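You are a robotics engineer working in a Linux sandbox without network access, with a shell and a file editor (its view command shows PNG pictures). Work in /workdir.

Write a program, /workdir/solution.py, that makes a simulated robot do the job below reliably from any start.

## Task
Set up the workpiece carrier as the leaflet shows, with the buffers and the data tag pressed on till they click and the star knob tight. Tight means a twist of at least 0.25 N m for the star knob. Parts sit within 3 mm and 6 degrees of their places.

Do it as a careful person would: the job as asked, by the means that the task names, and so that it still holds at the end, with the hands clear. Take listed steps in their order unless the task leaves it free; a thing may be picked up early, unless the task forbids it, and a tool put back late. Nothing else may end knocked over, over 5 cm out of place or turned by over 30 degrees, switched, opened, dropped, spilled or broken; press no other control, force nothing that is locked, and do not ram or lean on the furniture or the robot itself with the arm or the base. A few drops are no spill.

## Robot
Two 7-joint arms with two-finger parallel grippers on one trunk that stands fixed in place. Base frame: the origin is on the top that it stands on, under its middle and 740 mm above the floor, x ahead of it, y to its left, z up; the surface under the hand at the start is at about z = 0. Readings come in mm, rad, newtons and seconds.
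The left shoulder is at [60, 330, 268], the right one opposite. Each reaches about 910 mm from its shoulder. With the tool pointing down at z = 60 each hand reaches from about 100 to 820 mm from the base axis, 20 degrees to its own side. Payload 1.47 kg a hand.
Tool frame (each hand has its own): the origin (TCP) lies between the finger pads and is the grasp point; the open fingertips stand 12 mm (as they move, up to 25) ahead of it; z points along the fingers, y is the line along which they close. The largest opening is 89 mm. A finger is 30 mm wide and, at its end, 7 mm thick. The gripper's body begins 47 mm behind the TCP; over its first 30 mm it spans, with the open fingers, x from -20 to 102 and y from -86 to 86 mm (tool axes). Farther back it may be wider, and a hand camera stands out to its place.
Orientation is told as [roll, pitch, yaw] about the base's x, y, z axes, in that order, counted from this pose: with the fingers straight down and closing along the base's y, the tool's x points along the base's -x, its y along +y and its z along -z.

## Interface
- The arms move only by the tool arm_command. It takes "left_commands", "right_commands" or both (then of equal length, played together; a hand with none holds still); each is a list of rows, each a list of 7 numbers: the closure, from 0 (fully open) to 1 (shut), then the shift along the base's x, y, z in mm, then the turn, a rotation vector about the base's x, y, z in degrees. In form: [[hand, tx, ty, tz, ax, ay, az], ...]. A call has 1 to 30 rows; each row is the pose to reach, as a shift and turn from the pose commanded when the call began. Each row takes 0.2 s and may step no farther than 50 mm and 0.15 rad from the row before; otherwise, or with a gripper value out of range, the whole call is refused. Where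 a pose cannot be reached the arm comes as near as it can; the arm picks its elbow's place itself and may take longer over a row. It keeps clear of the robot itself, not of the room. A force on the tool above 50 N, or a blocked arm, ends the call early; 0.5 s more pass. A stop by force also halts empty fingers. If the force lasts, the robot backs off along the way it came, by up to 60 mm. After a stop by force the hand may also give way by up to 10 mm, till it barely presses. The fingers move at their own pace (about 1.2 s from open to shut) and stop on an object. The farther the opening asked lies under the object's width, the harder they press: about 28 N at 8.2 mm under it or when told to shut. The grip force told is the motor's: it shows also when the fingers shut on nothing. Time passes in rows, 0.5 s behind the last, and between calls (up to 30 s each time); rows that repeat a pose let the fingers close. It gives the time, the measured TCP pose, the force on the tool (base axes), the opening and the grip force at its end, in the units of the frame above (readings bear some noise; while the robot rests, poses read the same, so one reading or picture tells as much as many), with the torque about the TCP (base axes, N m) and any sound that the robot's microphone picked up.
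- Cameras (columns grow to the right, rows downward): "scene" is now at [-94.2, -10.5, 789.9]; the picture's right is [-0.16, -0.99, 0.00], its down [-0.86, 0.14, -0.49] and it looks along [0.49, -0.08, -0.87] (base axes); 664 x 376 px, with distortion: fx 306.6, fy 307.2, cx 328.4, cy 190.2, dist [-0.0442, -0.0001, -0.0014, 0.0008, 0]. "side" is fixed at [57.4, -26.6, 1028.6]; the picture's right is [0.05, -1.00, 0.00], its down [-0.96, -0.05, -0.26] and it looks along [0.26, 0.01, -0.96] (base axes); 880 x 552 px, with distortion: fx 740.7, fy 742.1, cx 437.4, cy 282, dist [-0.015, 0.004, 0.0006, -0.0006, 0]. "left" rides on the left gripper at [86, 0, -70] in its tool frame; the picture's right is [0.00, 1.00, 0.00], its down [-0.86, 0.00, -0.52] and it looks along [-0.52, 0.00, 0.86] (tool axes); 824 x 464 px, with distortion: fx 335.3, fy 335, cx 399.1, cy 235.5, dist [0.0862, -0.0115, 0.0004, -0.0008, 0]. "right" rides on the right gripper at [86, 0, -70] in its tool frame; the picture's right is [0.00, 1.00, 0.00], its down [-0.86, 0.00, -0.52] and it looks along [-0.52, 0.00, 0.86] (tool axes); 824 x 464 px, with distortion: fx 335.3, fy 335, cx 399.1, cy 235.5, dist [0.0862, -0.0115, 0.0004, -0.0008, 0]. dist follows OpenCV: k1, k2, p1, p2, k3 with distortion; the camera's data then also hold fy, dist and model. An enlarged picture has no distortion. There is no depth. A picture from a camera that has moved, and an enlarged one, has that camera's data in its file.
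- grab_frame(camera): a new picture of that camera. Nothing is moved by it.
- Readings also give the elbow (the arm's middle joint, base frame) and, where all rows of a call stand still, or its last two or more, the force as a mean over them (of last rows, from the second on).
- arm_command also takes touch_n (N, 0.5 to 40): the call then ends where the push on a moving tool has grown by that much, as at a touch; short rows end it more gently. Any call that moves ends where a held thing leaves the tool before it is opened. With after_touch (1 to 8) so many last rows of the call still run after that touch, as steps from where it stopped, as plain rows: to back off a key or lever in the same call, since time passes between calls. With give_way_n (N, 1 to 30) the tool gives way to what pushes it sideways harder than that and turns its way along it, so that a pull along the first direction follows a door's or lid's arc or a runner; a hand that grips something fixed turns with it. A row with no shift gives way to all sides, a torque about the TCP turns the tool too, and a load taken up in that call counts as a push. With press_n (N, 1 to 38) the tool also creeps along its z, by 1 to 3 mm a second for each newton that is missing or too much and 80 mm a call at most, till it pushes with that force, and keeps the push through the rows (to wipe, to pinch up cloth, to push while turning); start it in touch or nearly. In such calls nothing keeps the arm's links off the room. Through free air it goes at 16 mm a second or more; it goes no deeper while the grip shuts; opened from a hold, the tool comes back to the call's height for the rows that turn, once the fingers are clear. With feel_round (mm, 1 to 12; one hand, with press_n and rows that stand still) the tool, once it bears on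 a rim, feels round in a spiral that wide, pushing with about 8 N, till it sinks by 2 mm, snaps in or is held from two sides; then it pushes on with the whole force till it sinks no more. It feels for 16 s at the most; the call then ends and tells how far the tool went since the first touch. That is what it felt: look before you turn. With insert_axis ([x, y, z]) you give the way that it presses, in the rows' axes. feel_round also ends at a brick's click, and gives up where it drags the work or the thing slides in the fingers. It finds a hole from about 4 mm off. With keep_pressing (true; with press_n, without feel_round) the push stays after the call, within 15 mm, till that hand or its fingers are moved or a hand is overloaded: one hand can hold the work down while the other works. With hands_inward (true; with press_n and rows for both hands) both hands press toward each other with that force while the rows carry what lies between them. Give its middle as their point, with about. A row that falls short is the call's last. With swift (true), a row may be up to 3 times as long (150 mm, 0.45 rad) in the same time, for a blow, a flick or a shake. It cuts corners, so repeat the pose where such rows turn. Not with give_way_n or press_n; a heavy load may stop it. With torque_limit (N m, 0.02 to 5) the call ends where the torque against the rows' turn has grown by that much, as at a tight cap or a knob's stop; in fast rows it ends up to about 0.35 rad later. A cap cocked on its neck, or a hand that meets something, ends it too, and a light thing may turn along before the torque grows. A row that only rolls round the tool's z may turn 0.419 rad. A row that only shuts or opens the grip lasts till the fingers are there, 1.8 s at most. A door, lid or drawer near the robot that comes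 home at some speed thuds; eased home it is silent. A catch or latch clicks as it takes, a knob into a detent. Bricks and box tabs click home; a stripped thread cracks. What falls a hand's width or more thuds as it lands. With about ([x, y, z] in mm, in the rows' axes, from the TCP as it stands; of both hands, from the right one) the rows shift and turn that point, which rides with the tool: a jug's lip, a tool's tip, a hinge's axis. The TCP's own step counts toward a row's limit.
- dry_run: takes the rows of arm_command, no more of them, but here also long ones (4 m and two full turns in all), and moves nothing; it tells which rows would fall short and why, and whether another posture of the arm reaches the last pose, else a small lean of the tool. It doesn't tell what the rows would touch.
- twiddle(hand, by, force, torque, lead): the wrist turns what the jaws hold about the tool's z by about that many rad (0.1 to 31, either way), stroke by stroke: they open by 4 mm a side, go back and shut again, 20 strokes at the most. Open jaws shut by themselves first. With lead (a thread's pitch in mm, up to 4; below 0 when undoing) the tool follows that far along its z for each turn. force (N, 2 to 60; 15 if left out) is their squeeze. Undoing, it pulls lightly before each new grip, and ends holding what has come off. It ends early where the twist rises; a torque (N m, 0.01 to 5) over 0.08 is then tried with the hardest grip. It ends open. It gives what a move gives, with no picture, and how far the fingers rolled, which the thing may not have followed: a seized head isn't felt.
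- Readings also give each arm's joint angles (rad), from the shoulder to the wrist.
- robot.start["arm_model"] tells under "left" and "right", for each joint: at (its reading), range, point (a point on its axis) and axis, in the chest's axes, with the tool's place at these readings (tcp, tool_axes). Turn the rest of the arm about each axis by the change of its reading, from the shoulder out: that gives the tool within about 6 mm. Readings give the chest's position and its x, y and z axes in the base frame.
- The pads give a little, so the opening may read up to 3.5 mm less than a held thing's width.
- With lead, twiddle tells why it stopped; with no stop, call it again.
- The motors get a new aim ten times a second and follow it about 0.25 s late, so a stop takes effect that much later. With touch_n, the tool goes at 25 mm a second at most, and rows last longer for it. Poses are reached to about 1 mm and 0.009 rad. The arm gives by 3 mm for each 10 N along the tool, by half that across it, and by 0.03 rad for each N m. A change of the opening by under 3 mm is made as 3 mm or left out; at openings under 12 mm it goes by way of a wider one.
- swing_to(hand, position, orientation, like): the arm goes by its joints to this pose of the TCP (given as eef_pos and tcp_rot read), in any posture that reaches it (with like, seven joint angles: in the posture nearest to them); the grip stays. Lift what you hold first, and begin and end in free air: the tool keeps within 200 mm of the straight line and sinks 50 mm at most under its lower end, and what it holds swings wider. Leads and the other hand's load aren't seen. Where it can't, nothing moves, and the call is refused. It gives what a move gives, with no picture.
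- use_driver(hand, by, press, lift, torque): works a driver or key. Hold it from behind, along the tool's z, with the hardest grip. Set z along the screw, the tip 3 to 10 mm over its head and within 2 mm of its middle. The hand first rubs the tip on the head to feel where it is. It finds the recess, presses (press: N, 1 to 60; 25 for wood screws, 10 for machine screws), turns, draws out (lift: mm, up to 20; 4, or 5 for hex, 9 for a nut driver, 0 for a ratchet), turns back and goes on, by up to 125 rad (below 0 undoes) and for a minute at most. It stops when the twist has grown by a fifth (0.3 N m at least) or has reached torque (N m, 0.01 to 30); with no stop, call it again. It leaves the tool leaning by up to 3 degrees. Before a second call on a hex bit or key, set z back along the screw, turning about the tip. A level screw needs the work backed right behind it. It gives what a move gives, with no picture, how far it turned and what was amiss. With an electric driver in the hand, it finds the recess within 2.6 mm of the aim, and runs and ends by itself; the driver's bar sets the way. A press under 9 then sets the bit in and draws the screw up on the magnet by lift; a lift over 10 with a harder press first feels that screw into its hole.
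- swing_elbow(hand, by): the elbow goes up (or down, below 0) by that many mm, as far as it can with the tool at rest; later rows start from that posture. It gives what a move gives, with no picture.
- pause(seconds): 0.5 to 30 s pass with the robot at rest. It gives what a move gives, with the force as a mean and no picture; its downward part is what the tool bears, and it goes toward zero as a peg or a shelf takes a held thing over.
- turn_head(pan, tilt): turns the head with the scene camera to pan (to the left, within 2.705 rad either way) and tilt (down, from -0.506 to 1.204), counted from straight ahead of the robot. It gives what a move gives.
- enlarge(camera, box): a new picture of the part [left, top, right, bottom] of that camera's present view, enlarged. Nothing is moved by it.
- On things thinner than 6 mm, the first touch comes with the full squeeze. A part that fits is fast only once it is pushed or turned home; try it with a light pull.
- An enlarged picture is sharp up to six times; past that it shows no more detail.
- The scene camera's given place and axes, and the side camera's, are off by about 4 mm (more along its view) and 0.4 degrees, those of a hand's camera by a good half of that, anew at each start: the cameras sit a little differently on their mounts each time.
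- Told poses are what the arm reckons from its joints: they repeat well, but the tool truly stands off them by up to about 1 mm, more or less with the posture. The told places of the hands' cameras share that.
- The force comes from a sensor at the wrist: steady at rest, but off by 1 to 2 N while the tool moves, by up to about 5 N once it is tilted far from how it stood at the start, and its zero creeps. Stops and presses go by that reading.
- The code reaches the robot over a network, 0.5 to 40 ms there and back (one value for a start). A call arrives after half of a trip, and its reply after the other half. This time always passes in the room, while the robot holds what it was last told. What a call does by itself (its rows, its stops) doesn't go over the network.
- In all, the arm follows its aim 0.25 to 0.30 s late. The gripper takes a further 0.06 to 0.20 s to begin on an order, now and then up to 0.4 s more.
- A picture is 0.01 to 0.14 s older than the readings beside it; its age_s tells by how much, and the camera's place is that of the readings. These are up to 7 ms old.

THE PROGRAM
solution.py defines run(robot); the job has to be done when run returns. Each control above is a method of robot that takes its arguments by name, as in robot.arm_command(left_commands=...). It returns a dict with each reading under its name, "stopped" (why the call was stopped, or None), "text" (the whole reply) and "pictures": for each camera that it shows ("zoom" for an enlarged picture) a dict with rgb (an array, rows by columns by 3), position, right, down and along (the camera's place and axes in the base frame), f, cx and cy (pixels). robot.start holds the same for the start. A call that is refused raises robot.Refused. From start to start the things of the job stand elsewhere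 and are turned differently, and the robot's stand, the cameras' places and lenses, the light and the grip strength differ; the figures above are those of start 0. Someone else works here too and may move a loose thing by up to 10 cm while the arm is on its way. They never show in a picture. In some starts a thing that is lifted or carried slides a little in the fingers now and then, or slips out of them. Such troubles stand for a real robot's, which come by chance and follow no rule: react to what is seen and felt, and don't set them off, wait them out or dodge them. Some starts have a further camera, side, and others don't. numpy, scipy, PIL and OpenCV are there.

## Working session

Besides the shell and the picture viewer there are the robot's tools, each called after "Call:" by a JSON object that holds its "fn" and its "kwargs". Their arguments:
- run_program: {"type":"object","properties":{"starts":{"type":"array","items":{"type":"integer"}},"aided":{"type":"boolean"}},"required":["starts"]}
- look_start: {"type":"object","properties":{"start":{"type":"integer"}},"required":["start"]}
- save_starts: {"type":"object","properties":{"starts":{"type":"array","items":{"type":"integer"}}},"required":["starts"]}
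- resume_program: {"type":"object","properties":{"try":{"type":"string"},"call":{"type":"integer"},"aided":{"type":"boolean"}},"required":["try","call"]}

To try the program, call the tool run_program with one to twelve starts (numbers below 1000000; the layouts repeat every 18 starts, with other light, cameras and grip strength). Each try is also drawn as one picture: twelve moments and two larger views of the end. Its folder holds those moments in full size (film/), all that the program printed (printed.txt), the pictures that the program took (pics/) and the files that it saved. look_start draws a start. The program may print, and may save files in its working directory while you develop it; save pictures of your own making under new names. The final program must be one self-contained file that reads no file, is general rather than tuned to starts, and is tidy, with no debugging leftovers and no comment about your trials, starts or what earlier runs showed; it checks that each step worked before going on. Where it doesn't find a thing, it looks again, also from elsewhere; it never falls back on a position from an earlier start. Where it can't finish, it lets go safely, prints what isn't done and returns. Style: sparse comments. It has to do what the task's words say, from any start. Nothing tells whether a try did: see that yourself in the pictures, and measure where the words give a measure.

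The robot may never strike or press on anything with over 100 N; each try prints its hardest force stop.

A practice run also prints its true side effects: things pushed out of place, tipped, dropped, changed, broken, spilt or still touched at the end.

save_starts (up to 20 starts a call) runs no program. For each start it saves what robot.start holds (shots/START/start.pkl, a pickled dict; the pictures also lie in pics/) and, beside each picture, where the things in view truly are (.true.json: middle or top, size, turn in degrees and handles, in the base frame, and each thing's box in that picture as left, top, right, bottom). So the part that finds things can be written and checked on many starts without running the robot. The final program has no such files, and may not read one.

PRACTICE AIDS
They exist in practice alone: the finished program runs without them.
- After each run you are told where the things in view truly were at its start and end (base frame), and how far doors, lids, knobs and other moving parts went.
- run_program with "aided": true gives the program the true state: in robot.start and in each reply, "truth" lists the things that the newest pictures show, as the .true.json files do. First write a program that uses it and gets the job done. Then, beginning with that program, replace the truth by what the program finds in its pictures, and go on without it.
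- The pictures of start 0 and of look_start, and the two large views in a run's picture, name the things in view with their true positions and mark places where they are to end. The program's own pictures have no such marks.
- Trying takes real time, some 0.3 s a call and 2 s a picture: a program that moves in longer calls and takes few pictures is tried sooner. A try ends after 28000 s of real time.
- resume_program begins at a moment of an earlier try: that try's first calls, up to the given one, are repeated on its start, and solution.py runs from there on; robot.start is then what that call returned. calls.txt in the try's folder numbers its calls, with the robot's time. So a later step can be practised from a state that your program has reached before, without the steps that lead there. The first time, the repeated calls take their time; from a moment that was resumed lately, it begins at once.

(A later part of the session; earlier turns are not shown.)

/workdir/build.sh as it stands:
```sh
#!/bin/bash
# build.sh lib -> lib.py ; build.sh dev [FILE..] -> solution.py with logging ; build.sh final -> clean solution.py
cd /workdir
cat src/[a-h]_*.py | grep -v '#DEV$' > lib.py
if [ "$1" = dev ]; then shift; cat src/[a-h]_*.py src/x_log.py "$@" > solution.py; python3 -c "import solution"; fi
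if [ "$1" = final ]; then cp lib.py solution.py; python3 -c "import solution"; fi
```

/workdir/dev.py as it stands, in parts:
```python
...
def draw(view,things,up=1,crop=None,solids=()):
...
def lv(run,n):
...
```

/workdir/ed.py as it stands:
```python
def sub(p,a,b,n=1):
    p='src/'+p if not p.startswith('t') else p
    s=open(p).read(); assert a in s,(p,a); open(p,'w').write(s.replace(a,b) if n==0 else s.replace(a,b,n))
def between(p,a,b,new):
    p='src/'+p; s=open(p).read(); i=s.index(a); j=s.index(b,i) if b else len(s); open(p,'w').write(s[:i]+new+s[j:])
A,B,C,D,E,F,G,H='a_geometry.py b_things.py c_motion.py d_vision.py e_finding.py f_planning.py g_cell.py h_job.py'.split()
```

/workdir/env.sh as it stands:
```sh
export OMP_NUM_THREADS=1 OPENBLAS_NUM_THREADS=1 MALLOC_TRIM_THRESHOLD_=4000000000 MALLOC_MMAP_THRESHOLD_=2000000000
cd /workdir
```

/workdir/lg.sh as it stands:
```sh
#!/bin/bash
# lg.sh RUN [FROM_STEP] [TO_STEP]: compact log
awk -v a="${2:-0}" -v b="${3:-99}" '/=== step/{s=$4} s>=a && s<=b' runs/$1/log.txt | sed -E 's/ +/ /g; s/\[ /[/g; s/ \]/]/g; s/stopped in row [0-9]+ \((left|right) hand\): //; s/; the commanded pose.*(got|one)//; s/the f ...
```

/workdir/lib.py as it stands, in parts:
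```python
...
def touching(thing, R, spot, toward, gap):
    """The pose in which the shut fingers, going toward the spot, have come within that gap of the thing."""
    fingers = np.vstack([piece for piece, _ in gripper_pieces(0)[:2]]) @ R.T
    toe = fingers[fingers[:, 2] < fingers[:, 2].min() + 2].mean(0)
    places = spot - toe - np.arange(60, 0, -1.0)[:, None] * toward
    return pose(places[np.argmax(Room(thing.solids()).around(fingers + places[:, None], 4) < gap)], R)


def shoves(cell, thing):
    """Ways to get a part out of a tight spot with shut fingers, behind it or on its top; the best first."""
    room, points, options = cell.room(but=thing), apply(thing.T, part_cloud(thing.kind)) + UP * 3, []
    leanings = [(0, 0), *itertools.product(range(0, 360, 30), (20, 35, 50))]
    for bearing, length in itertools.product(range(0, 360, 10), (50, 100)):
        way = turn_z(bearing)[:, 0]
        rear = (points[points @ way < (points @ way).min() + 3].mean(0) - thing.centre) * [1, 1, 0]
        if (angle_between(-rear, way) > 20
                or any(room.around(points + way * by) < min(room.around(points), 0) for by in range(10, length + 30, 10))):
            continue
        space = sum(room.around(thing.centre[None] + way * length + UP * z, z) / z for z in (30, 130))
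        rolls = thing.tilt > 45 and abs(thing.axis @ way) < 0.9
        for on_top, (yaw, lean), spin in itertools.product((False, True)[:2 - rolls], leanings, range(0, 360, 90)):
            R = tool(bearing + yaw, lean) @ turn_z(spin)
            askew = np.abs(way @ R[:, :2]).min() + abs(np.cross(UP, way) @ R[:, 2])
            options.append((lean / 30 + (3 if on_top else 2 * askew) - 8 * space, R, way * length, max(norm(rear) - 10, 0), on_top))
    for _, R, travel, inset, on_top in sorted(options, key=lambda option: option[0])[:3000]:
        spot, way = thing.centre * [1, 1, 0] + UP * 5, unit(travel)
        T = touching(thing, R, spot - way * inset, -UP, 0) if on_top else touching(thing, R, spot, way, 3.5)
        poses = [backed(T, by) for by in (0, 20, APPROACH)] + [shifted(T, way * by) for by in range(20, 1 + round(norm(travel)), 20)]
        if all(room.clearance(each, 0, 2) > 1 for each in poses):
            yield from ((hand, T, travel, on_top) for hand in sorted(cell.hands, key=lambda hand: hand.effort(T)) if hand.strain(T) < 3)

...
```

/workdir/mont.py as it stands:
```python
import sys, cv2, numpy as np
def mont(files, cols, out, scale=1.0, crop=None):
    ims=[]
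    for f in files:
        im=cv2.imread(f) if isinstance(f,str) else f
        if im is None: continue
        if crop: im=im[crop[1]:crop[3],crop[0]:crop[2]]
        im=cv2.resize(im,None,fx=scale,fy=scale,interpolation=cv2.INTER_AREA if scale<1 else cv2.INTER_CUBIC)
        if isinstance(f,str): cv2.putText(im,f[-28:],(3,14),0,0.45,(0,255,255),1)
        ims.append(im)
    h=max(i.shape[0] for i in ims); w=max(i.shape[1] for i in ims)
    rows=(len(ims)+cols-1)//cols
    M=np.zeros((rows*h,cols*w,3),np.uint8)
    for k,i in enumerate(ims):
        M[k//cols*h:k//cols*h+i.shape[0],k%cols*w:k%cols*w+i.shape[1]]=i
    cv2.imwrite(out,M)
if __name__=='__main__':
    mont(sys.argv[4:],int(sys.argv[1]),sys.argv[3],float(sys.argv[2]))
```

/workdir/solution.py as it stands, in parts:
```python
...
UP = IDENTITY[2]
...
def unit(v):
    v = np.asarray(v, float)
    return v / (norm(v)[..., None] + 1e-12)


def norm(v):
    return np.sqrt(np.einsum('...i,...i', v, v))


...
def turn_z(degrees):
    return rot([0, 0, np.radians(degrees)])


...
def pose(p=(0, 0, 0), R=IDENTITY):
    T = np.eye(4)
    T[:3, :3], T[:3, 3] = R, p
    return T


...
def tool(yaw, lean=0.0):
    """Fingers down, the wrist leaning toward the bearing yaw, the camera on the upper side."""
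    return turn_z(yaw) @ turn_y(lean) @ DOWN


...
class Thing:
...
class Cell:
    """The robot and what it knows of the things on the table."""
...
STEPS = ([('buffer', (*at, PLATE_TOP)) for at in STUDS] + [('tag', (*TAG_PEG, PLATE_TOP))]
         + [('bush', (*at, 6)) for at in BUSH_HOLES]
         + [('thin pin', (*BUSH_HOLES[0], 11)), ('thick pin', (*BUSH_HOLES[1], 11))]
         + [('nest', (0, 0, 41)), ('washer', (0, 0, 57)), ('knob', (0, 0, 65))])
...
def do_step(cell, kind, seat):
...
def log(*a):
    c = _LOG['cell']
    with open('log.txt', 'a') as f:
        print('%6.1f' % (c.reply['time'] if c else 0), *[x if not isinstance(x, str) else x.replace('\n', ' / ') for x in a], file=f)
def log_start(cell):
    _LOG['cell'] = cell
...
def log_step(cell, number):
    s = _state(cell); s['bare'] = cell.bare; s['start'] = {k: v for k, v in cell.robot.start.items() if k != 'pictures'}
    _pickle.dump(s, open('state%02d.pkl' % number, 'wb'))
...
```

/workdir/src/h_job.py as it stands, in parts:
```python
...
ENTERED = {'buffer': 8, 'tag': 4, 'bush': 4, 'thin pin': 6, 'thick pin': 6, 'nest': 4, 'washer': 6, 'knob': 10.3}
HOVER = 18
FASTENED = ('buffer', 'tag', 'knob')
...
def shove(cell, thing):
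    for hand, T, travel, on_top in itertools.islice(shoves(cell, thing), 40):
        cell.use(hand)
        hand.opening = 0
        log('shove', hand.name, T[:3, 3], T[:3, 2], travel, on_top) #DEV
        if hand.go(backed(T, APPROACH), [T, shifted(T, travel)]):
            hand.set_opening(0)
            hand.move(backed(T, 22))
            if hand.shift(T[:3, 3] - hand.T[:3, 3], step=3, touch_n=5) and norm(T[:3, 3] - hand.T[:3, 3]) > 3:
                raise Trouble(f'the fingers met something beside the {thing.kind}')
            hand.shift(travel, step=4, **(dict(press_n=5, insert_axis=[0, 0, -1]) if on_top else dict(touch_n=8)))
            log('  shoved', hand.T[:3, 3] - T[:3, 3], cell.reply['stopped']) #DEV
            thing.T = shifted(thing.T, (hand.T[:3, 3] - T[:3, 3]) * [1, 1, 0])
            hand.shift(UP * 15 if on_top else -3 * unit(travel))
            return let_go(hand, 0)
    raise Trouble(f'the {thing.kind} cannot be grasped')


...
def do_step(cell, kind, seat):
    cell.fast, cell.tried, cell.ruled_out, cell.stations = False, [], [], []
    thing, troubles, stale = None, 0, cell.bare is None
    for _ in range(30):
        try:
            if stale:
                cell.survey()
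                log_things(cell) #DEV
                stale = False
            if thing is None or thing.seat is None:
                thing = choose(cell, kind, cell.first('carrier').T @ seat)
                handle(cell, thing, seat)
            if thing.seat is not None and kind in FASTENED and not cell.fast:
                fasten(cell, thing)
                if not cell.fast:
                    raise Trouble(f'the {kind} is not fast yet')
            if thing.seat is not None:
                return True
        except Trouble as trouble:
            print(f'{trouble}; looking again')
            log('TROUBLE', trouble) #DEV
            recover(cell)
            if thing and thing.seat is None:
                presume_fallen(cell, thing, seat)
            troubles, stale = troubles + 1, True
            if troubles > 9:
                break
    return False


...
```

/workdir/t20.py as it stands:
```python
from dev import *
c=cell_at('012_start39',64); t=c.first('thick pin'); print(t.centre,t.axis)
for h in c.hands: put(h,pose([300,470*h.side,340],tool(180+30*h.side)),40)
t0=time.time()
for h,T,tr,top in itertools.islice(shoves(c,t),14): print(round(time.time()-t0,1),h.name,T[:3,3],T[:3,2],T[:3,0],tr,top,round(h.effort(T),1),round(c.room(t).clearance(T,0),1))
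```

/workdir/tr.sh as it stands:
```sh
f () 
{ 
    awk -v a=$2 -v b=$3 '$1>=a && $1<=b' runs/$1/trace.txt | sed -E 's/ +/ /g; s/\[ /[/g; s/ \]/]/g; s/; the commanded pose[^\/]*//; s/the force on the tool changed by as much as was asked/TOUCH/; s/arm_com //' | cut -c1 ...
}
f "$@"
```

```bash
cd /workdir && . ./env.sh && python3 - <<'EOF'
from ed import *
sub(F,"""        for on_top, (yaw, lean), spin in itertools.product((False, True)[:2 - rolls], leanings, range(0, 360, 90)):
            R = tool(bearing + yaw, lean) @ turn_z(spin)
            askew = np.abs(way @ R[:, :2]).min() + abs(np.cross(UP, way) @ R[:, 2])
            options.append((lean / 30 + (3 if on_top else 2 * askew) - 8 * space, R, way * length, max(norm(rear) - 10, 0), on_top))
    for _, R, travel, inset, on_top in sorted(options, key=lambda option: option[0])[:3000]:
        spot, way = thing.centre * [1, 1, 0] + UP * 5, unit(travel)
        T = touching(thing, R, spot - way * inset, -UP, 0) if on_top else touching(thing, R, spot, way, 3.5)
""","""        for on_top, (yaw, lean), spin in itertools.product((False, True)[:2 - rolls], leanings, range(0, 360, 90)):
            R = tool(bearing + yaw, lean) @ turn_z(spin)
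            askew = np.abs(way @ R[:, :2]).min() + abs(np.cross(UP, way) @ R[:, 2])
            options.append((lean / 30 + (3 if on_top else 2 * askew) - 8 * space, R, way * length, on_top))
    for _, R, travel, on_top in sorted(options, key=lambda option: option[0])[:3000]:
        spot, way = thing.centre * [1, 1, 0] + UP * 5, unit(travel)
        # On a pin the fingers come down behind the collar.
        behind = ('pin' in thing.kind) * (11 + np.abs(way @ R[:, :2]) @ [15.5, 7.5])
        T = touching(thing, R, spot - way * behind, -UP, 0) if on_top else touching(thing, R, spot, way, 3.5)
""")
EOF
./build.sh lib; timeout 300 python3 t20.py | head -8
cat > resume.py <<'EOF'
"""resume.py RUN STEP [LAST]: builds a solution.py that goes on from that step's state; prints the call to resume from."""
import sys,pickle,base64,re,subprocess,zlib
run,step=sys.argv[1],int(sys.argv[2]); last=int(sys.argv[3]) if len(sys.argv)>3 else 11
raw=open('runs/%s/state%02d.pkl'%(run,step),'rb').read(); s=pickle.loads(raw)
open('v/x_resume.py','w').write('''

def run(robot):
    import base64, zlib
    s = _pickle.loads(zlib.decompress(base64.b64decode(%r)))
    for k, v in s['start'].items():
        robot.start.setdefault(k, v)
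    cell = Cell(robot); log_start(cell)
    cell.reply = robot.pause(seconds=0.5)
    cell.clutter, cell.bare = s['clutter'], s['bare']
    for k, T, sc, seat in s['things']:
        t = Thing(k, T, sc); t.seat = seat; cell.things.append(t)
    for h, d in zip(cell.hands, s['hands']):
        h.mount, h.mat, h.opening = d['mount'], d['mat'], d['opening']
    for number, (kind, at) in list(enumerate(STEPS))[%d:%d]:
        log('=== step', number, kind); log_step(cell, number)
        if not do_step(cell, kind, pose(at)):
            print('not done:', kind)
            break
'''%(base64.b64encode(zlib.compress(raw)).decode(),step,last+1))
subprocess.run(['./build.sh','dev','v/x_resume.py'])
t=s['reply']['time']; calls=[l.split() for l in open('runs/%s/calls.txt'%run)]
print(t,[c for c in calls if abs(float(c[1])-t)<0.3])
EOF
python3 resume.py 012_start39 8 8
```

```text
[ 153.54 -283.69   12.05] [ 0.27  0.96 -0.01]
8.0 left [ 161.49 -310.19   41.43] [-0.57 -0.   -0.82] [-0.  1.  0.] [  0. 100.   0.] True 2.2 2.9
8.0 right [ 161.49 -310.19   41.43] [-0.57 -0.   -0.82] [-0.  1.  0.] [  0. 100.   0.] True 3.0 2.9
8.1 left [ 161.49 -310.19   41.43] [-0.57 -0.   -0.82] [-0. -1.  0.] [  0. 100.   0.] True 1.8 2.9
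8.1 right [ 161.49 -310.19   41.43] [-0.57 -0.   -0.82] [-0. -1.  0.] [  0. 100.   0.] True 3.0 2.9
16.3 left [ 161.49 -310.19   41.43] [-0.57 -0.   -0.82] [-0.  1.  0.] [ 0. 50.  0.] True 2.2 2.9
16.3 right [ 161.49 -310.19   41.43] [-0.57 -0.   -0.82] [-0.  1.  0.] [ 0. 50.  0.] True 3.0 2.9
16.3 left [ 161.49 -310.19   41.43] [-0.57 -0.   -0.82] [-0. -1.  0.] [ 0. 50.  0.] True 1.8 2.9
489.9 [['299', '489.9', 's', 'arm_command'], ['300', '489.9', 's', 'enlarge']]
```

Call:
{"fn": "resume_program", "kwargs": {"try": "012_start39", "call": 299}}

```text
start 39: the program ran to its end; ended at 1401 s after 458 calls; force stops 0; side effects: none; picture: runs/014_start39/film.png
truly, at the start (base frame, mm): carrier plate middle [259.0, 15.0, 39.0], turned -97.0 degrees; brass bush middle [107.0, -197.0, 12.0], turned -19.0 degrees; thin locating pin middle [265.0, -123.0, 27.0], turned 160.0 degrees; brass bush middle [269.0, -318.0, 22.0], turned -95.0 degrees; thick locating pin middle [153.0, -286.0, 11.0], turned -16.0 degrees; nest plate middle [343.0, -264.0, 38.0], turned -95.0 degrees; thick washer middle [233.0, 297.0, 16.0], turned -7.0 degrees; corner buffer middle [373.0, 349.0, 22.0], turned 16.0 degrees; corner buffer middle [393.0, 227.0, 22.0], turned 157.0 degrees; corner buffer middle [306.0, 308.0, 22.0], turned 84.0 degrees; corner buffer middle [296.0, 218.0, 22.0], turned 84.0 degrees; star knob middle [250.0, 361.0, 26.0], turned -16.0 degrees; data tag middle [307.0, 168.0, 19.0], turned -170.0 degrees; leaflet middle [535.0, 20.0, 133.0], turned -90.0 degrees; buffer board middle [301.0, 263.0, 9.0], turned -96.0 degrees; pin board middle [278.0, -259.0, 15.0], turned -95.0 degrees
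truly, at the end (base frame, mm): carrier plate middle [252.0, 9.0, 39.0], turned -98.0 degrees; brass bush middle [247.0, -27.0, 18.0], turned -151.0 degrees; thin locating pin middle [258.0, 45.0, 37.0], turned -172.0 degrees; brass bush middle [258.0, 45.0, 18.0], turned 1.0 degrees; thick locating pin middle [153.0, -286.0, 11.0], turned -16.0 degrees; nest plate middle [343.0, -264.0, 38.0], turned -95.0 degrees; thick washer middle [233.0, 297.0, 16.0], turned -7.0 degrees; corner buffer middle [178.0, -66.0, 30.0], turned -74.0 degrees; corner buffer middle [200.0, 100.0, 30.0], turned 83.0 degrees; corner buffer middle [327.0, 83.0, 30.0], turned 92.0 degrees; corner buffer middle [305.0, -83.0, 30.0], turned 43.0 degrees; star knob middle [250.0, 361.0, 26.0], turned -15.0 degrees; data tag middle [196.0, 16.0, 27.0], turned 158.0 degrees; pin board middle [278.0, -259.0, 15.0], turned -94.0 degrees; orange wiper middle [252.0, 557.0, 19.0], its own corners [[153.0, 536.0, 26.0], [165.0, 613.0, 1.0], [351.0, 656.0, 1.0], [223.0, 513.0, 10.0]], 28% lying open; blue t-shirt middle [471.0, 576.0, 46.0], its own corners (two of the hem, then the upper outer ends) [[373.0, 619.0, 2.0], [405.0, 601.0, 1.0], [374.0, 536.0, 31.0], [375.0, 551.0, 4.0]], the middle of its top edge [530.0, 555.0, 79.0], 13% lying open
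the fingers met something beside the thick pin; looking again
the fingers met something beside the thick pin; looking again
the fingers met something beside the thick pin; looking again
the fingers met something beside the thick pin; looking again
the fingers met something beside the thick pin; looking again
the fingers met something beside the thick pin; looking again
the fingers met something beside the thick pin; looking again
the fingers met something beside the thick pin; looking again
the fingers met something beside the thick pin; looking again
the fingers met something beside the thick pin; looking again
not done: thick pin
```

```bash
cd /workdir && . ./env.sh && W=330 ./lg.sh 014_start39 | head -40; ./tr.sh 014_start39 490 600 | cut -c1-260
```

```text
 490.9 === step 8 thick pin
 495.5 inspect thick pin [154.09 -284.3 11.49] [1, 2] [('thick pin', 90, 69), ('thick pin', 90, 69), ('thick pin', 94, 37), ('thick pin', 94, 37)] [153.4 -283.42 12.11]
 502.4 elbow right [-106. -523. 423.] [-166. -369. 457.] [-147. -433. 455.]
 506.1 elbow right [-101. -495. 456.] [-64. -257. 529.] [-91. -312. 524.]
 506.1 shove left [161.32 -309.9 41.43] [-0.57 -0. -0.82] [0. 100. 0.] True
 507.3 elbow left [-110. 391. 504.] [-65. 257. 528.] [-89. 306. 525.]
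 507.3 shove right [161.32 -309.9 41.43] [-0.57 -0. -0.82] [0. 100. 0.] True
 518.3 TROUBLE the fingers met something beside the thick pin
 557.8 things leaflet 440,20,132 t0 s0; nest 343,-262,38 t0 s94; carrier 252,9,10 t0 s83; board B 278,-257,11 t0 s93; board A 300,263,5 t0 s64; knob 249,361,26 t2 s116; thick pin 154,-283,9 t87 s50; washer 233,298,13 t0 s49
 580.6 elbow right [-101. -408. 506.] [-30. -277. 547.] [-48. -307. 544.]
 589.5 inspect thick pin [154.15 -283.58 9.62] [7, 8] [('thick pin', 90, 79), ('thick pin', 90, 78), ('thick pin', 92, 17), ('thick pin', 92, 14)] [153.09 -284.26 9.34]
 597.1 elbow right [-134. -186. 442.] [81. -269. 559.] [22. -248. 552.]
 602.1 elbow right [-110. -418. 496.] [-64. -257. 528.] [-91. -317. 524.]
 602.1 shove left [161.03 -310.79 38.43] [-0.57 -0. -0.82] [0. 100. 0.] True
 602.1 shove right [161.03 -310.79 38.43] [-0.57 -0. -0.82] [0. 100. 0.] True
 614.1 TROUBLE the fingers met something beside the thick pin
 653.4 things leaflet 440,20,132 t0 s0; nest 343,-262,38 t0 s94; carrier 252,9,10 t0 s84; board B 278,-257,11 t0 s93; board A 300,263,5 t0 s64; knob 252,369,19 t40 s73; thick pin 153,-283,8 t89 s34; washer 233,297,15 t1 s106
 677.0 elbow right [-105. -421. 498.] [-29. -278. 547.] [-47. -307. 545.]
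 685.9 inspect thick pin [153.93 -283.92 8.85] [13, 14] [('thick pin', 90, 80), ('thick pin', 90, 80), ('thick pin', 92, 12), ('thick pin', 92, 12)] [152.89 -284.4 8.96]
 693.0 elbow right [-131. -188. 446.] [81. -269. 559.] [28. -251. 553.]
 697.9 elbow right [-112. -410. 498.] [-64. -256. 528.] [-91. -311. 524.]
 697.9 shove left [160.84 -310.9 38.43] [-0.57 -0. -0.82] [0. 100. 0.] True
 709.7 TROUBLE the fingers met something beside the thick pin
 724.6 elbow left [-24. 210. 527.] [-60. 309. 539.] [-38. 237. 533.]
 730.5 elbow left [-104. 356. 515.] [-64. 258. 529.] [-91. 311. 524.]
 734.6 elbow right [-139. -332. 490.] [-74. -442. 509.] [-104. -402. 505.]
 748.2 elbow right [-106. -365. 512.] [-64. -257. 529.] [-88. -305. 525.]
 748.2 things leaflet 440,20,132 t0 s0; nest 343,-262,39 t0 s87; carrier 252,9,10 t0 s83; board B 278,-257,12 t0 s94; board A 300,263,5 t0 s66; knob 250,360,28 t4 s113; thick pin 154,-283,10 t92 s60; washer 232,297,17 t2 s75
 769.2 elbow right [-125. -243. 484.] [-61. -396. 532.] [-87. -347. 526.]
 770.8 inspect thick pin [154.14 -283.28 10.25] [19, 20] [('thick pin', 90, 75), ('thick pin', 90, 74), ('thick pin', 90, 9), ('thick pin', 93, -6)] [152.9 -283.31 10.65]
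 781.2 elbow right [-111. -440. 485.] [-64. -257. 528.] [-92. -313. 524.]
 781.2 shove left [160.89 -309.85 39.43] [-0.57 -0. -0.82] [0. 100. 0.] True
 781.2 shove right [160.89 -309.85 39.43] [-0.57 -0. -0.82] [0. 100. 0.] True
 791.8 TROUBLE the fingers met something beside the thick pin
 831.3 things leaflet 440,20,132 t0 s0; nest 343,-262,38 t0 s94; carrier 252,9,10 t0 s83; board B 278,-257,12 t0 s93; board A 300,263,5 t0 s65; knob 249,361,26 t0 s113; thick pin 154,-283,10 t89 s48; washer 233,298,13 t1 s46
 855.0 elbow right [-101. -409. 506.] [-29. -278. 547.] [-54. -317. 543.]
 863.8 inspect thick pin [154.11 -283.44 10.13] [25, 26] [('thick pin', 90, 78), ('thick pin', 90, 78), ('thick pin', 92, 19), ('thick pin', 93, 11)] [153.03 -284.33 9.]
 871.4 elbow right [-115. -192. 465.] [81. -269. 559.] [30. -249. 553.]
 876.5 elbow right [-110. -406. 500.] [-64. -256. 528.] [-94. -322. 522.]
 876.5 shove left [160.96 -310.9 37.43] [-0.57 -0. -0.82] [0. 100. 0.] True
 492.8 r 6 {} [216.8 -149. 151.8] F [-0.5 0.8 -0.3] gap 18.1 q [1.3 -0.6 -0.1 2.8 -0.5 1.2 2.2] 
 495.5 r 9 {} [253.1 -297.8 179.1] F [-0.6 0.4 -0.2] gap 18.1 q [0.8 -1.2 -0.5 2.9 -0.5 1.4 2.2] 
 502.4 swing_e r 0 {'by': 34.78196799818403} [253. -297.5 178.8] F [-0.4 0.2 -0.1] gap 18.1 q [0.4 -1.1 -0.2 2.9 -0.2 1.3 1.9] 
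 504.6 r 8 {} [299.7 -469.5 340.2] F [-0.4 0.5 -0.6] gap 18.1 q [0.7 -1. -0.7 2.3 -0.6 1.8 0.7] 
 506.1 swing_e r 0 {'by': 72.27764119609361} [299.9 -469.6 340.3] F [-0.7 0.7 0.1] gap 18.1 q [-0.2 -0.7 -0.2 2.3 -0.1 1.5 0.2] 
 507.3 swing_e l 0 {'by': 23.73113603970603} [299.6 470. 340.2] F [0. -0.4 0.2] gap 70.3 q [-0.2 -0.7 -0.2 2.3 -0.1 1.5 0.2] 
 512.8 r 21 {} [319.9 -120. 104.4] F [-0.3 -0.1 0.1] gap 0.0 q [0.5 0.2 0. 2.2 0.3 1.3 -1.2] 
 514.7 r 6 {} [192.9 -310. 86.6] F [-0.6 0.4 -0.3] gap 0.0 q [0.2 -0.4 -0.2 2.9 -0. 1.2 -1.5] 
 515.4 r 1 {} [193.3 -309.8 86.7] F [-0.7 0.4 -0.3] gap 0.0 q [0.2 -0.4 -0.2 2.9 -0. 1.2 -1.5] 
 516.2 r 1 {} [173.4 -310.4 60.3] F [-0.6 0.8 0.1] gap 0.0 q [0.2 -0.3 -0.2 2.9 -0. 1.1 -1.5] 
 518.3 r 8 {'touch_n': 5} [164.4 -309. 45.1] F [-0.7 0.6 1.] gap 0.0 q [0.2 -0.3 -0.2 3. 0. 1.1 -1.5] stopped in row 8 (right hand): TOUCH
 519.4 r 1 {} [164.7 -309.9 45.9] F [-1.3 -1.5 3.8] gap 10.0 q [0.2 -0.3 -0.2 3. -0. 1.1 -1.5] 
 520.6 r 3 {} [195.2 -309.3 90.4] F [-0.7 -0.2 -0.3] gap 10.0 q [0.2 -0.4 -0.2 2.9 -0. 1.3 -1.5] 
 525.4 r 21 {} [296.2 -462.1 328.7] F [-0.9 0.7 0.] gap 10.0 q [-0.4 -0.7 -0.1 2.3 -0. 1.5 -0.] 
 526.1 r 1 {} [299.8 -470.7 339.8] F [-0.7 0.7 -0.4] gap 10.0 q [-0.4 -0.7 -0.1 2.3 -0. 1.5 0.] 
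 528.1 l 7 {} [334.3 289.6 380.] F [0. -0.9 0.4] gap 0.0 q [0. -1. 0.1 2.4 0. 1.3 0.1] 
 533.0 l 21 {} [275.3 173.7 387.9] F [0.1 -0.2 0.1] gap 0.0 q [0.8 -0.6 -0.1 2.1 -0. 1.7 -1.6] 
 534.9 l 7 {} [255.3 135.1 389.2] F [0. -0.1 0.] gap 0.0 q [1.1 -0.5 -0.3 2. 0. 1.8 -2.3] 
 539.8 l 21 {} [287.5 377.9 353.7] F [-0.1 -0.6 0.1] gap 0.0 q [0.1 -0.8 -0.2 2.3 -0.1 1.7 -0.5] 
 542.0 l 8 {} [300.1 470.1 340.] F [0.1 -0.3 -0.2] gap 0.0 q [-0.2 -0.7 -0.2 2.3 -0.1 1.5 0.2] 
 544.0 r 7 {} [334.7 -289.2 379.9] F [-0.3 0.4 -0.4] gap 10.0 q [-0.2 -1. 0.2 2.4 0.2 1.4 -0.] 
 548.9 r 21 {} [274.8 -174.4 386.9] F [-0.4 0.2 -0.7] gap 10.0 q [0.6 -0.6 -0. 2.1 0. 1.7 -1.8] 
 550.8 r 7 {} [255.1 -134.5 390.7] F [-0.7 0. -0.2] gap 10.0 q [0.8 -0.5 -0.1 2. 0.1 1.8 -2.4] 
 555.7 r 21 {} [287.4 -377.9 353.8] F [-0.8 0.7 -0.2] gap 10.0 q [-0.1 -0.8 -0.1 2.3 -0.1 1.7 -0.6] 
 557.8 r 8 {} [299.7 -469.7 339.8] F [-0.7 0.5 -0.2] gap 10.0 q [-0.4 -0.7 -0.1 2.3 -0. 1.5 0.1] 
 579.2 r 20 {} [290.1 -356.3 145.2] F [0.3 0.1 0.3] gap 10.0 q [0.2 -0.8 -0.8 2.8 -0. 1.1 -1.9] 
 580.6 swing_e r 0 {'by': 40.55626896436081} [290. -356. 145.1] F [0.3 0.2 -0.3] gap 10.0 q [-0.3 -0.6 -0.2 2.8 0.4 1.2 -2.3] 
 585.4 r 21 {} [229.9 -233.5 141.8] F [-0.5 0.6 0.1] gap 10.0 q [-0.3 -1.4 1.1 2.8 0.7 1.5 0.3] 
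 589.5 r 14 {} [190.8 -151.4 138.9] F [-0.4 0.5 0.3] gap 10.0 q [-0.4 -0.9 1.6 2.4 0.3 1.6 2.2] 
 597.1 swing_e r 0 {'by': 116.54190266211594} [190.7 -151.4 138.9] F [-0.8 0.4 -0.2] gap 10.0 q [-0.5 -0.2 1.8 2.4 -0.1 1.6 2.8] 
```

```bash
cd /workdir && . ./env.sh && for r in runs/011* runs/012*; do awk '/=== step/{k=$5 $6} / down /{print k, $0}' $r/log.txt; done | sed -E 's/ +/ /g; s/\[ /[/g; s/ \]/]/g' | awk '{gsub(/[\[\]]/,""); print $1, "t" $NF, $(NF-1), $7}' | sort | awk '{k=$1" "$2; a[k]=a[k]" "$3 ($4=="True"?"*":"")} END{for(k in a) print k, a[k]}' | sort
```

```text
buffer t0  10.76 21.97 22.01 22.14 22.19 22.23 22.29 22.36 22.53 22.64 22.74 22.77 22.79 22.81 22.84 22.87 22.87* 22.88 22.93 22.94 22.96 22.99 23.05 23.1 23.11 23.12 23.13 23.15 23.15 23.17 23.22 23.24 23.25 23.35 23.39 23.41 23.48 23.51 23.59 23.67 23.72 23.85 23.91 9.82
buffer t23  17.4 18.41
buffer t24  16.5 17.85
buffer t25  17.79
buffer t27  18.3 18.4 19.15 21.39
buffer t28  18.16 18.29 18.4
buffer t29  19.86
buffer t34  20.15
buffer t39  19. 21.86
bush t-0.2  -0.3
bush t-0.3  0.5
bush t-0.4  -0.1
bush t-0.5  0.4
bush t-0.6  0.3
bush t-0.8  -0.1
bush t-1.1  -0.3
bush t-1.3  -0.2
bush t-1.6  -0.3
bush t0  10.3 10.94 10.95 11.08 11.22 11.28 11.39 11.62 11.7 11.76 11.81 11.92 12.03 12.37 21.1 21.64 21.7 21.94 22.04 22.04 22.08 22.12 22.2 22.21 22.32
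bush t0.1  -0.2 0.
bush t0.2  -0.3
bush t0.3  -0.1
bush t0.4  0.1
bush t0.6  -0.2 0.2
bush t0.8  0.
bush t0.9  0.
bush t1.  0.2
bush t1.3  0.1
bush t1.6  0.1
bush t1.7  -0.4
bush t180  11.07 11.26 11.44 11.66 11.89 11.96 12.07 12.1
bush t2.2  -0.2
bush t67  11.94
bush t68  12.37 12.87 12.93 12.95
bush t69  11.56
bush t88  14.41
bush t89  13.6 13.98
bush t90  13.14 14.07 14.22 14.65 15.27
bush t91  12.91 13.01
knob t-0.5  0.4
knob t0  14.57 15.13 15.53 26.84 26.88 26.89
knob t0.1  0.4
knob t0.4  -0.1
knob t0.5  -0.4 -0.6
knob t1.4  0.4
knob t180  15.12 15.43 15.75 34.75
knob t2.6  -0.3
knob t56  16.78
knob t63  18.38
knob t89  21.02 21.72
nest t0  38.03 38.27 38.34 38.61 38.63 38.65 38.65 39.21
tag t0  17.83 18.27 19.07 19.4 19.63 19.65 19.66 19.68 19.71 19.77 20.33 6.89 8.3
tag t0.1  0.7
tag t0.4  0.
tag t0.7  -0.2
tag t0.8  0.4
tag t90  14.75 15.08 15.17 16.63
thickpin t0  27.77 28.56
thickpin t0.2  -0.5
thickpin t0.7  -0.3
thickpin t0.9  0.
thickpin t90  10.32 11. 11.24 11.75
thickpin t91  10.83 11.45 11.69
thickpin t92  11.25 11.96
thinpin t-0.1  -0.2 -0.3
thinpin t-0.3  -0.2
thinpin t0  27.46 27.66 27.99 28.54 32.88 33.21
thinpin t0.1  0.
thinpin t0.2  -0.2 -0.4
thinpin t0.6  0.1
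thinpin t90  10.43 11.1 11.17 11.27 11.43 11.52 11.6 11.64 11.8
thinpin t91  11.54 11.98
washer t0  16.21
washer t23  10.31
washer t24  10.77
washer t41  14.52
washer t43  15.39 15.82
washer t45  14.86
```

```bash
cd /workdir && . ./env.sh && python3 - <<'EOF'
from ed import *
sub(H,"norm(T[:3, 3] - hand.T[:3, 3]) > 3:\n                raise","norm(T[:3, 3] - hand.T[:3, 3]) > 3 + 6 * on_top:\n                raise")
EOF
sed -i 's/if troubles > 9:/if troubles > PATIENCE:/; s/^HOVER = 18/HOVER = 18\nPATIENCE = 9/' src/h_job.py; sed -i "s/^def run(robot):\$/PATIENCE = 2\ndef run(robot):/" resume.py; python3 resume.py 012_start39 8 8; grep -n PATIENCE solution.py
```

```text
489.9 [['299', '489.9', 's', 'arm_command'], ['300', '489.9', 's', 'enlarge']]
1662:PATIENCE = 9
1965:            if troubles > PATIENCE:
2029:PATIENCE = 2
```

Call:
{"fn": "resume_program", "kwargs": {"try": "012_start39", "call": 299}}

```text
start 39: the program ran to its end; ended at 685 s after 100 calls; force stops 0; side effects: none; picture: runs/015_start39/film.png
truly, at the start (base frame, mm): carrier plate middle [259.0, 15.0, 39.0], turned -97.0 degrees; brass bush middle [107.0, -197.0, 12.0], turned -19.0 degrees; thin locating pin middle [265.0, -123.0, 27.0], turned 160.0 degrees; brass bush middle [269.0, -318.0, 22.0], turned -95.0 degrees; thick locating pin middle [153.0, -286.0, 11.0], turned -16.0 degrees; nest plate middle [343.0, -264.0, 38.0], turned -95.0 degrees; thick washer middle [233.0, 297.0, 16.0], turned -7.0 degrees; corner buffer middle [373.0, 349.0, 22.0], turned 16.0 degrees; corner buffer middle [393.0, 227.0, 22.0], turned 157.0 degrees; corner buffer middle [306.0, 308.0, 22.0], turned 84.0 degrees; corner buffer middle [296.0, 218.0, 22.0],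 turned 84.0 degrees; star knob middle [250.0, 361.0, 26.0], turned -16.0 degrees; data tag middle [307.0, 168.0, 19.0], turned -170.0 degrees; leaflet middle [535.0, 20.0, 133.0], turned -90.0 degrees; buffer board middle [301.0, 263.0, 9.0], turned -96.0 degrees; pin board middle [278.0, -259.0, 15.0], turned -95.0 degrees
truly, at the end (base frame, mm): carrier plate middle [252.0, 9.0, 39.0], turned -98.0 degrees; brass bush middle [247.0, -27.0, 18.0], turned -151.0 degrees; thin locating pin middle [258.0, 45.0, 37.0], turned -172.0 degrees; brass bush middle [258.0, 45.0, 18.0], turned 1.0 degrees; thick locating pin middle [149.0, -284.0, 11.0], turned -10.0 degrees; nest plate middle [344.0, -251.0, 38.0], turned -101.0 degrees; thick washer middle [233.0, 297.0, 16.0], turned -7.0 degrees; corner buffer middle [178.0, -66.0, 30.0], turned -74.0 degrees; corner buffer middle [200.0, 100.0, 30.0], turned 83.0 degrees; corner buffer middle [327.0, 83.0, 30.0], turned 92.0 degrees; corner buffer middle [305.0, -83.0, 30.0], turned 43.0 degrees; star knob middle [250.0, 361.0, 26.0], turned -15.0 degrees; data tag middle [196.0, 16.0, 27.0], turned 158.0 degrees; pin board middle [280.0, -240.0, 15.0], turned -100.0 degrees; orange wiper middle [252.0, 557.0, 19.0], its own corners [[153.0, 536.0, 26.0], [165.0, 613.0, 1.0], [351.0, 656.0, 1.0], [223.0, 513.0, 10.0]], 28% lying open; blue t-shirt middle [471.0, 576.0, 46.0], its own corners (two of the hem, then the upper outer ends) [[373.0, 619.0, 2.0], [405.0, 601.0, 1.0], [374.0, 536.0, 31.0], [375.0, 551.0, 4.0]], the middle of its top edge [530.0, 555.0, 79.0], 13% lying open
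the thick pin is not where it was seen; looking again
the thick pin cannot be grasped; looking again
the thick pin cannot be grasped; looking again
not done: thick pin
```

```bash
cd /workdir && . ./env.sh && W=330 ./lg.sh 015_start39 | grep -v elbow | head -40; ./tr.sh 015_start39 514 535 | cut -c1-260; cat > t16.py <<'EOF'
from dev import *
ims=[draw(lv('015_start39',n),[]) for n in (2,3,4,9)]
cv2.imwrite('v/a.png',np.vstack([np.hstack([cv2.resize(i,(660,372)) for i in ims[k:k+2]]) for k in (0,2)]))
EOF
python3 t16.py
```

```text
 490.9 === step 8 thick pin
 495.4 inspect thick pin [154.09 -284.3 11.49] [1, 2] [('thick pin', 90, 72), ('thick pin', 90, 71), ('thick pin', 94, 39), ('thick pin', 94, 38)] [153.28 -283.47 11.78]
 509.7 shove left [161.22 -309.96 40.43] [-0.57 -0. -0.82] [0. 100. 0.] True
 510.9 shove right [161.22 -309.96 40.43] [-0.57 -0. -0.82] [0. 100. 0.] True
 527.2 shoved [4.28 100.46 -3.03] None
 538.0 inspect thick pin [157.55 -183. 11.77] [3, 4] [('thick pin', 1, 3), ('thick pin', 86, -54), ('thick pin', 95, -54), ('thick pin', 91, -55)] [152.71 -264.23 27.43]
 538.0 TROUBLE the thick pin is not where it was seen
 577.9 things leaflet 440,20,132 t0 s0; nest 343,-250,39 t0 s94; carrier 252,9,10 t0 s83; board B 280,-238,12 t0 s93; board A 300,263,5 t0 s66; knob 249,361,26 t2 s113; thick pin 149,-282,7 t89 s48; washer 233,296,17 t5 s57
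 605.3 inspect thick pin [149.49 -282.04 7.78] [9, 10] [('thick pin', 90, 74), ('thick pin', 89, 73), ('thick pin', 93, 28), ('thick pin', 96, 25)] [148.7 -281. 11.71]
 605.3 TROUBLE the thick pin cannot be grasped
 659.9 things leaflet 440,20,132 t0 s0; nest 343,-250,38 t0 s89; carrier 252,8,10 t0 s83; board B 280,-238,11 t0 s94; board A 300,263,5 t0 s65; knob 249,362,23 t0 s74; thick pin 148,-281,11 t89 s22; washer 232,297,15 t1 s106
 684.7 inspect thick pin [148.7 -281.01 11.72] [15, 16] [('thick pin', 90, 76), ('thick pin', 90, 75), ('thick pin', 96, 16), ('thick pin', 92, 6)] [148.62 -281.05 11.35]
 684.7 TROUBLE the thick pin cannot be grasped
 516.5 r 21 {} [298.6 -151.5 101.4] F [-0.4 0.4 0.] gap 0.0 q [0.5 0.1 0. 2.4 0.3 1.3 -1.3] 
 518.1 r 5 {} [192.3 -310.2 85.3] F [-0.8 0.5 -0.3] gap 0.0 q [0.2 -0.4 -0.2 2.9 -0. 1.2 -1.5] 
 518.9 r 1 {} [192.7 -310. 85.4] F [-0.9 0.4 -0.3] gap 0.0 q [0.2 -0.4 -0.2 2.9 -0. 1.2 -1.5] 
 519.6 r 1 {} [173.7 -310.8 59.5] F [-0.4 0.1 0.2] gap 0.0 q [0.2 -0.3 -0.2 2.9 -0. 1.1 -1.5] 
 521.7 r 8 {'touch_n': 5} [164.9 -309.6 44.9] F [-0.9 0.1 0.1] gap 0.0 q [0.2 -0.3 -0.2 3. 0. 1.1 -1.5] stopped in row 8 (right hand): TOUCH
 527.2 r 25 {'press_n': 5, 'insert_axis': [0, 0, -1]} [165.5 -209.5 37.4] F [-0.6 -0.1 0.] gap 0.0 q [0.5 -0.2 0. 2.9 0.3 1. -1.3] 
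 528.0 r 1 {} [165.5 -209.5 52.3] F [-0.4 0.6 0.3] gap 0.0 q [0.5 -0.2 0. 2.9 0.3 1.1 -1.3] 
 528.7 r 1 {} [165.4 -209.4 52.1] F [-0.5 0.5 0.2] gap 0.0 q [0.5 -0.2 0. 2.9 0.3 1.1 -1.3] 
 529.8 r 3 {} [196.5 -210.3 96.9] F [-0.6 0.2 -0.3] gap 0.0 q [0.5 -0.3 -0. 2.8 0.2 1.2 -1.3] 
 531.9 r 6 {} [256.6 -168.5 179.2] F [-0.5 0.1 -0.2] gap 0.0 q [0.5 -0.8 0.2 2.8 0.1 1.1 -1.] 
```

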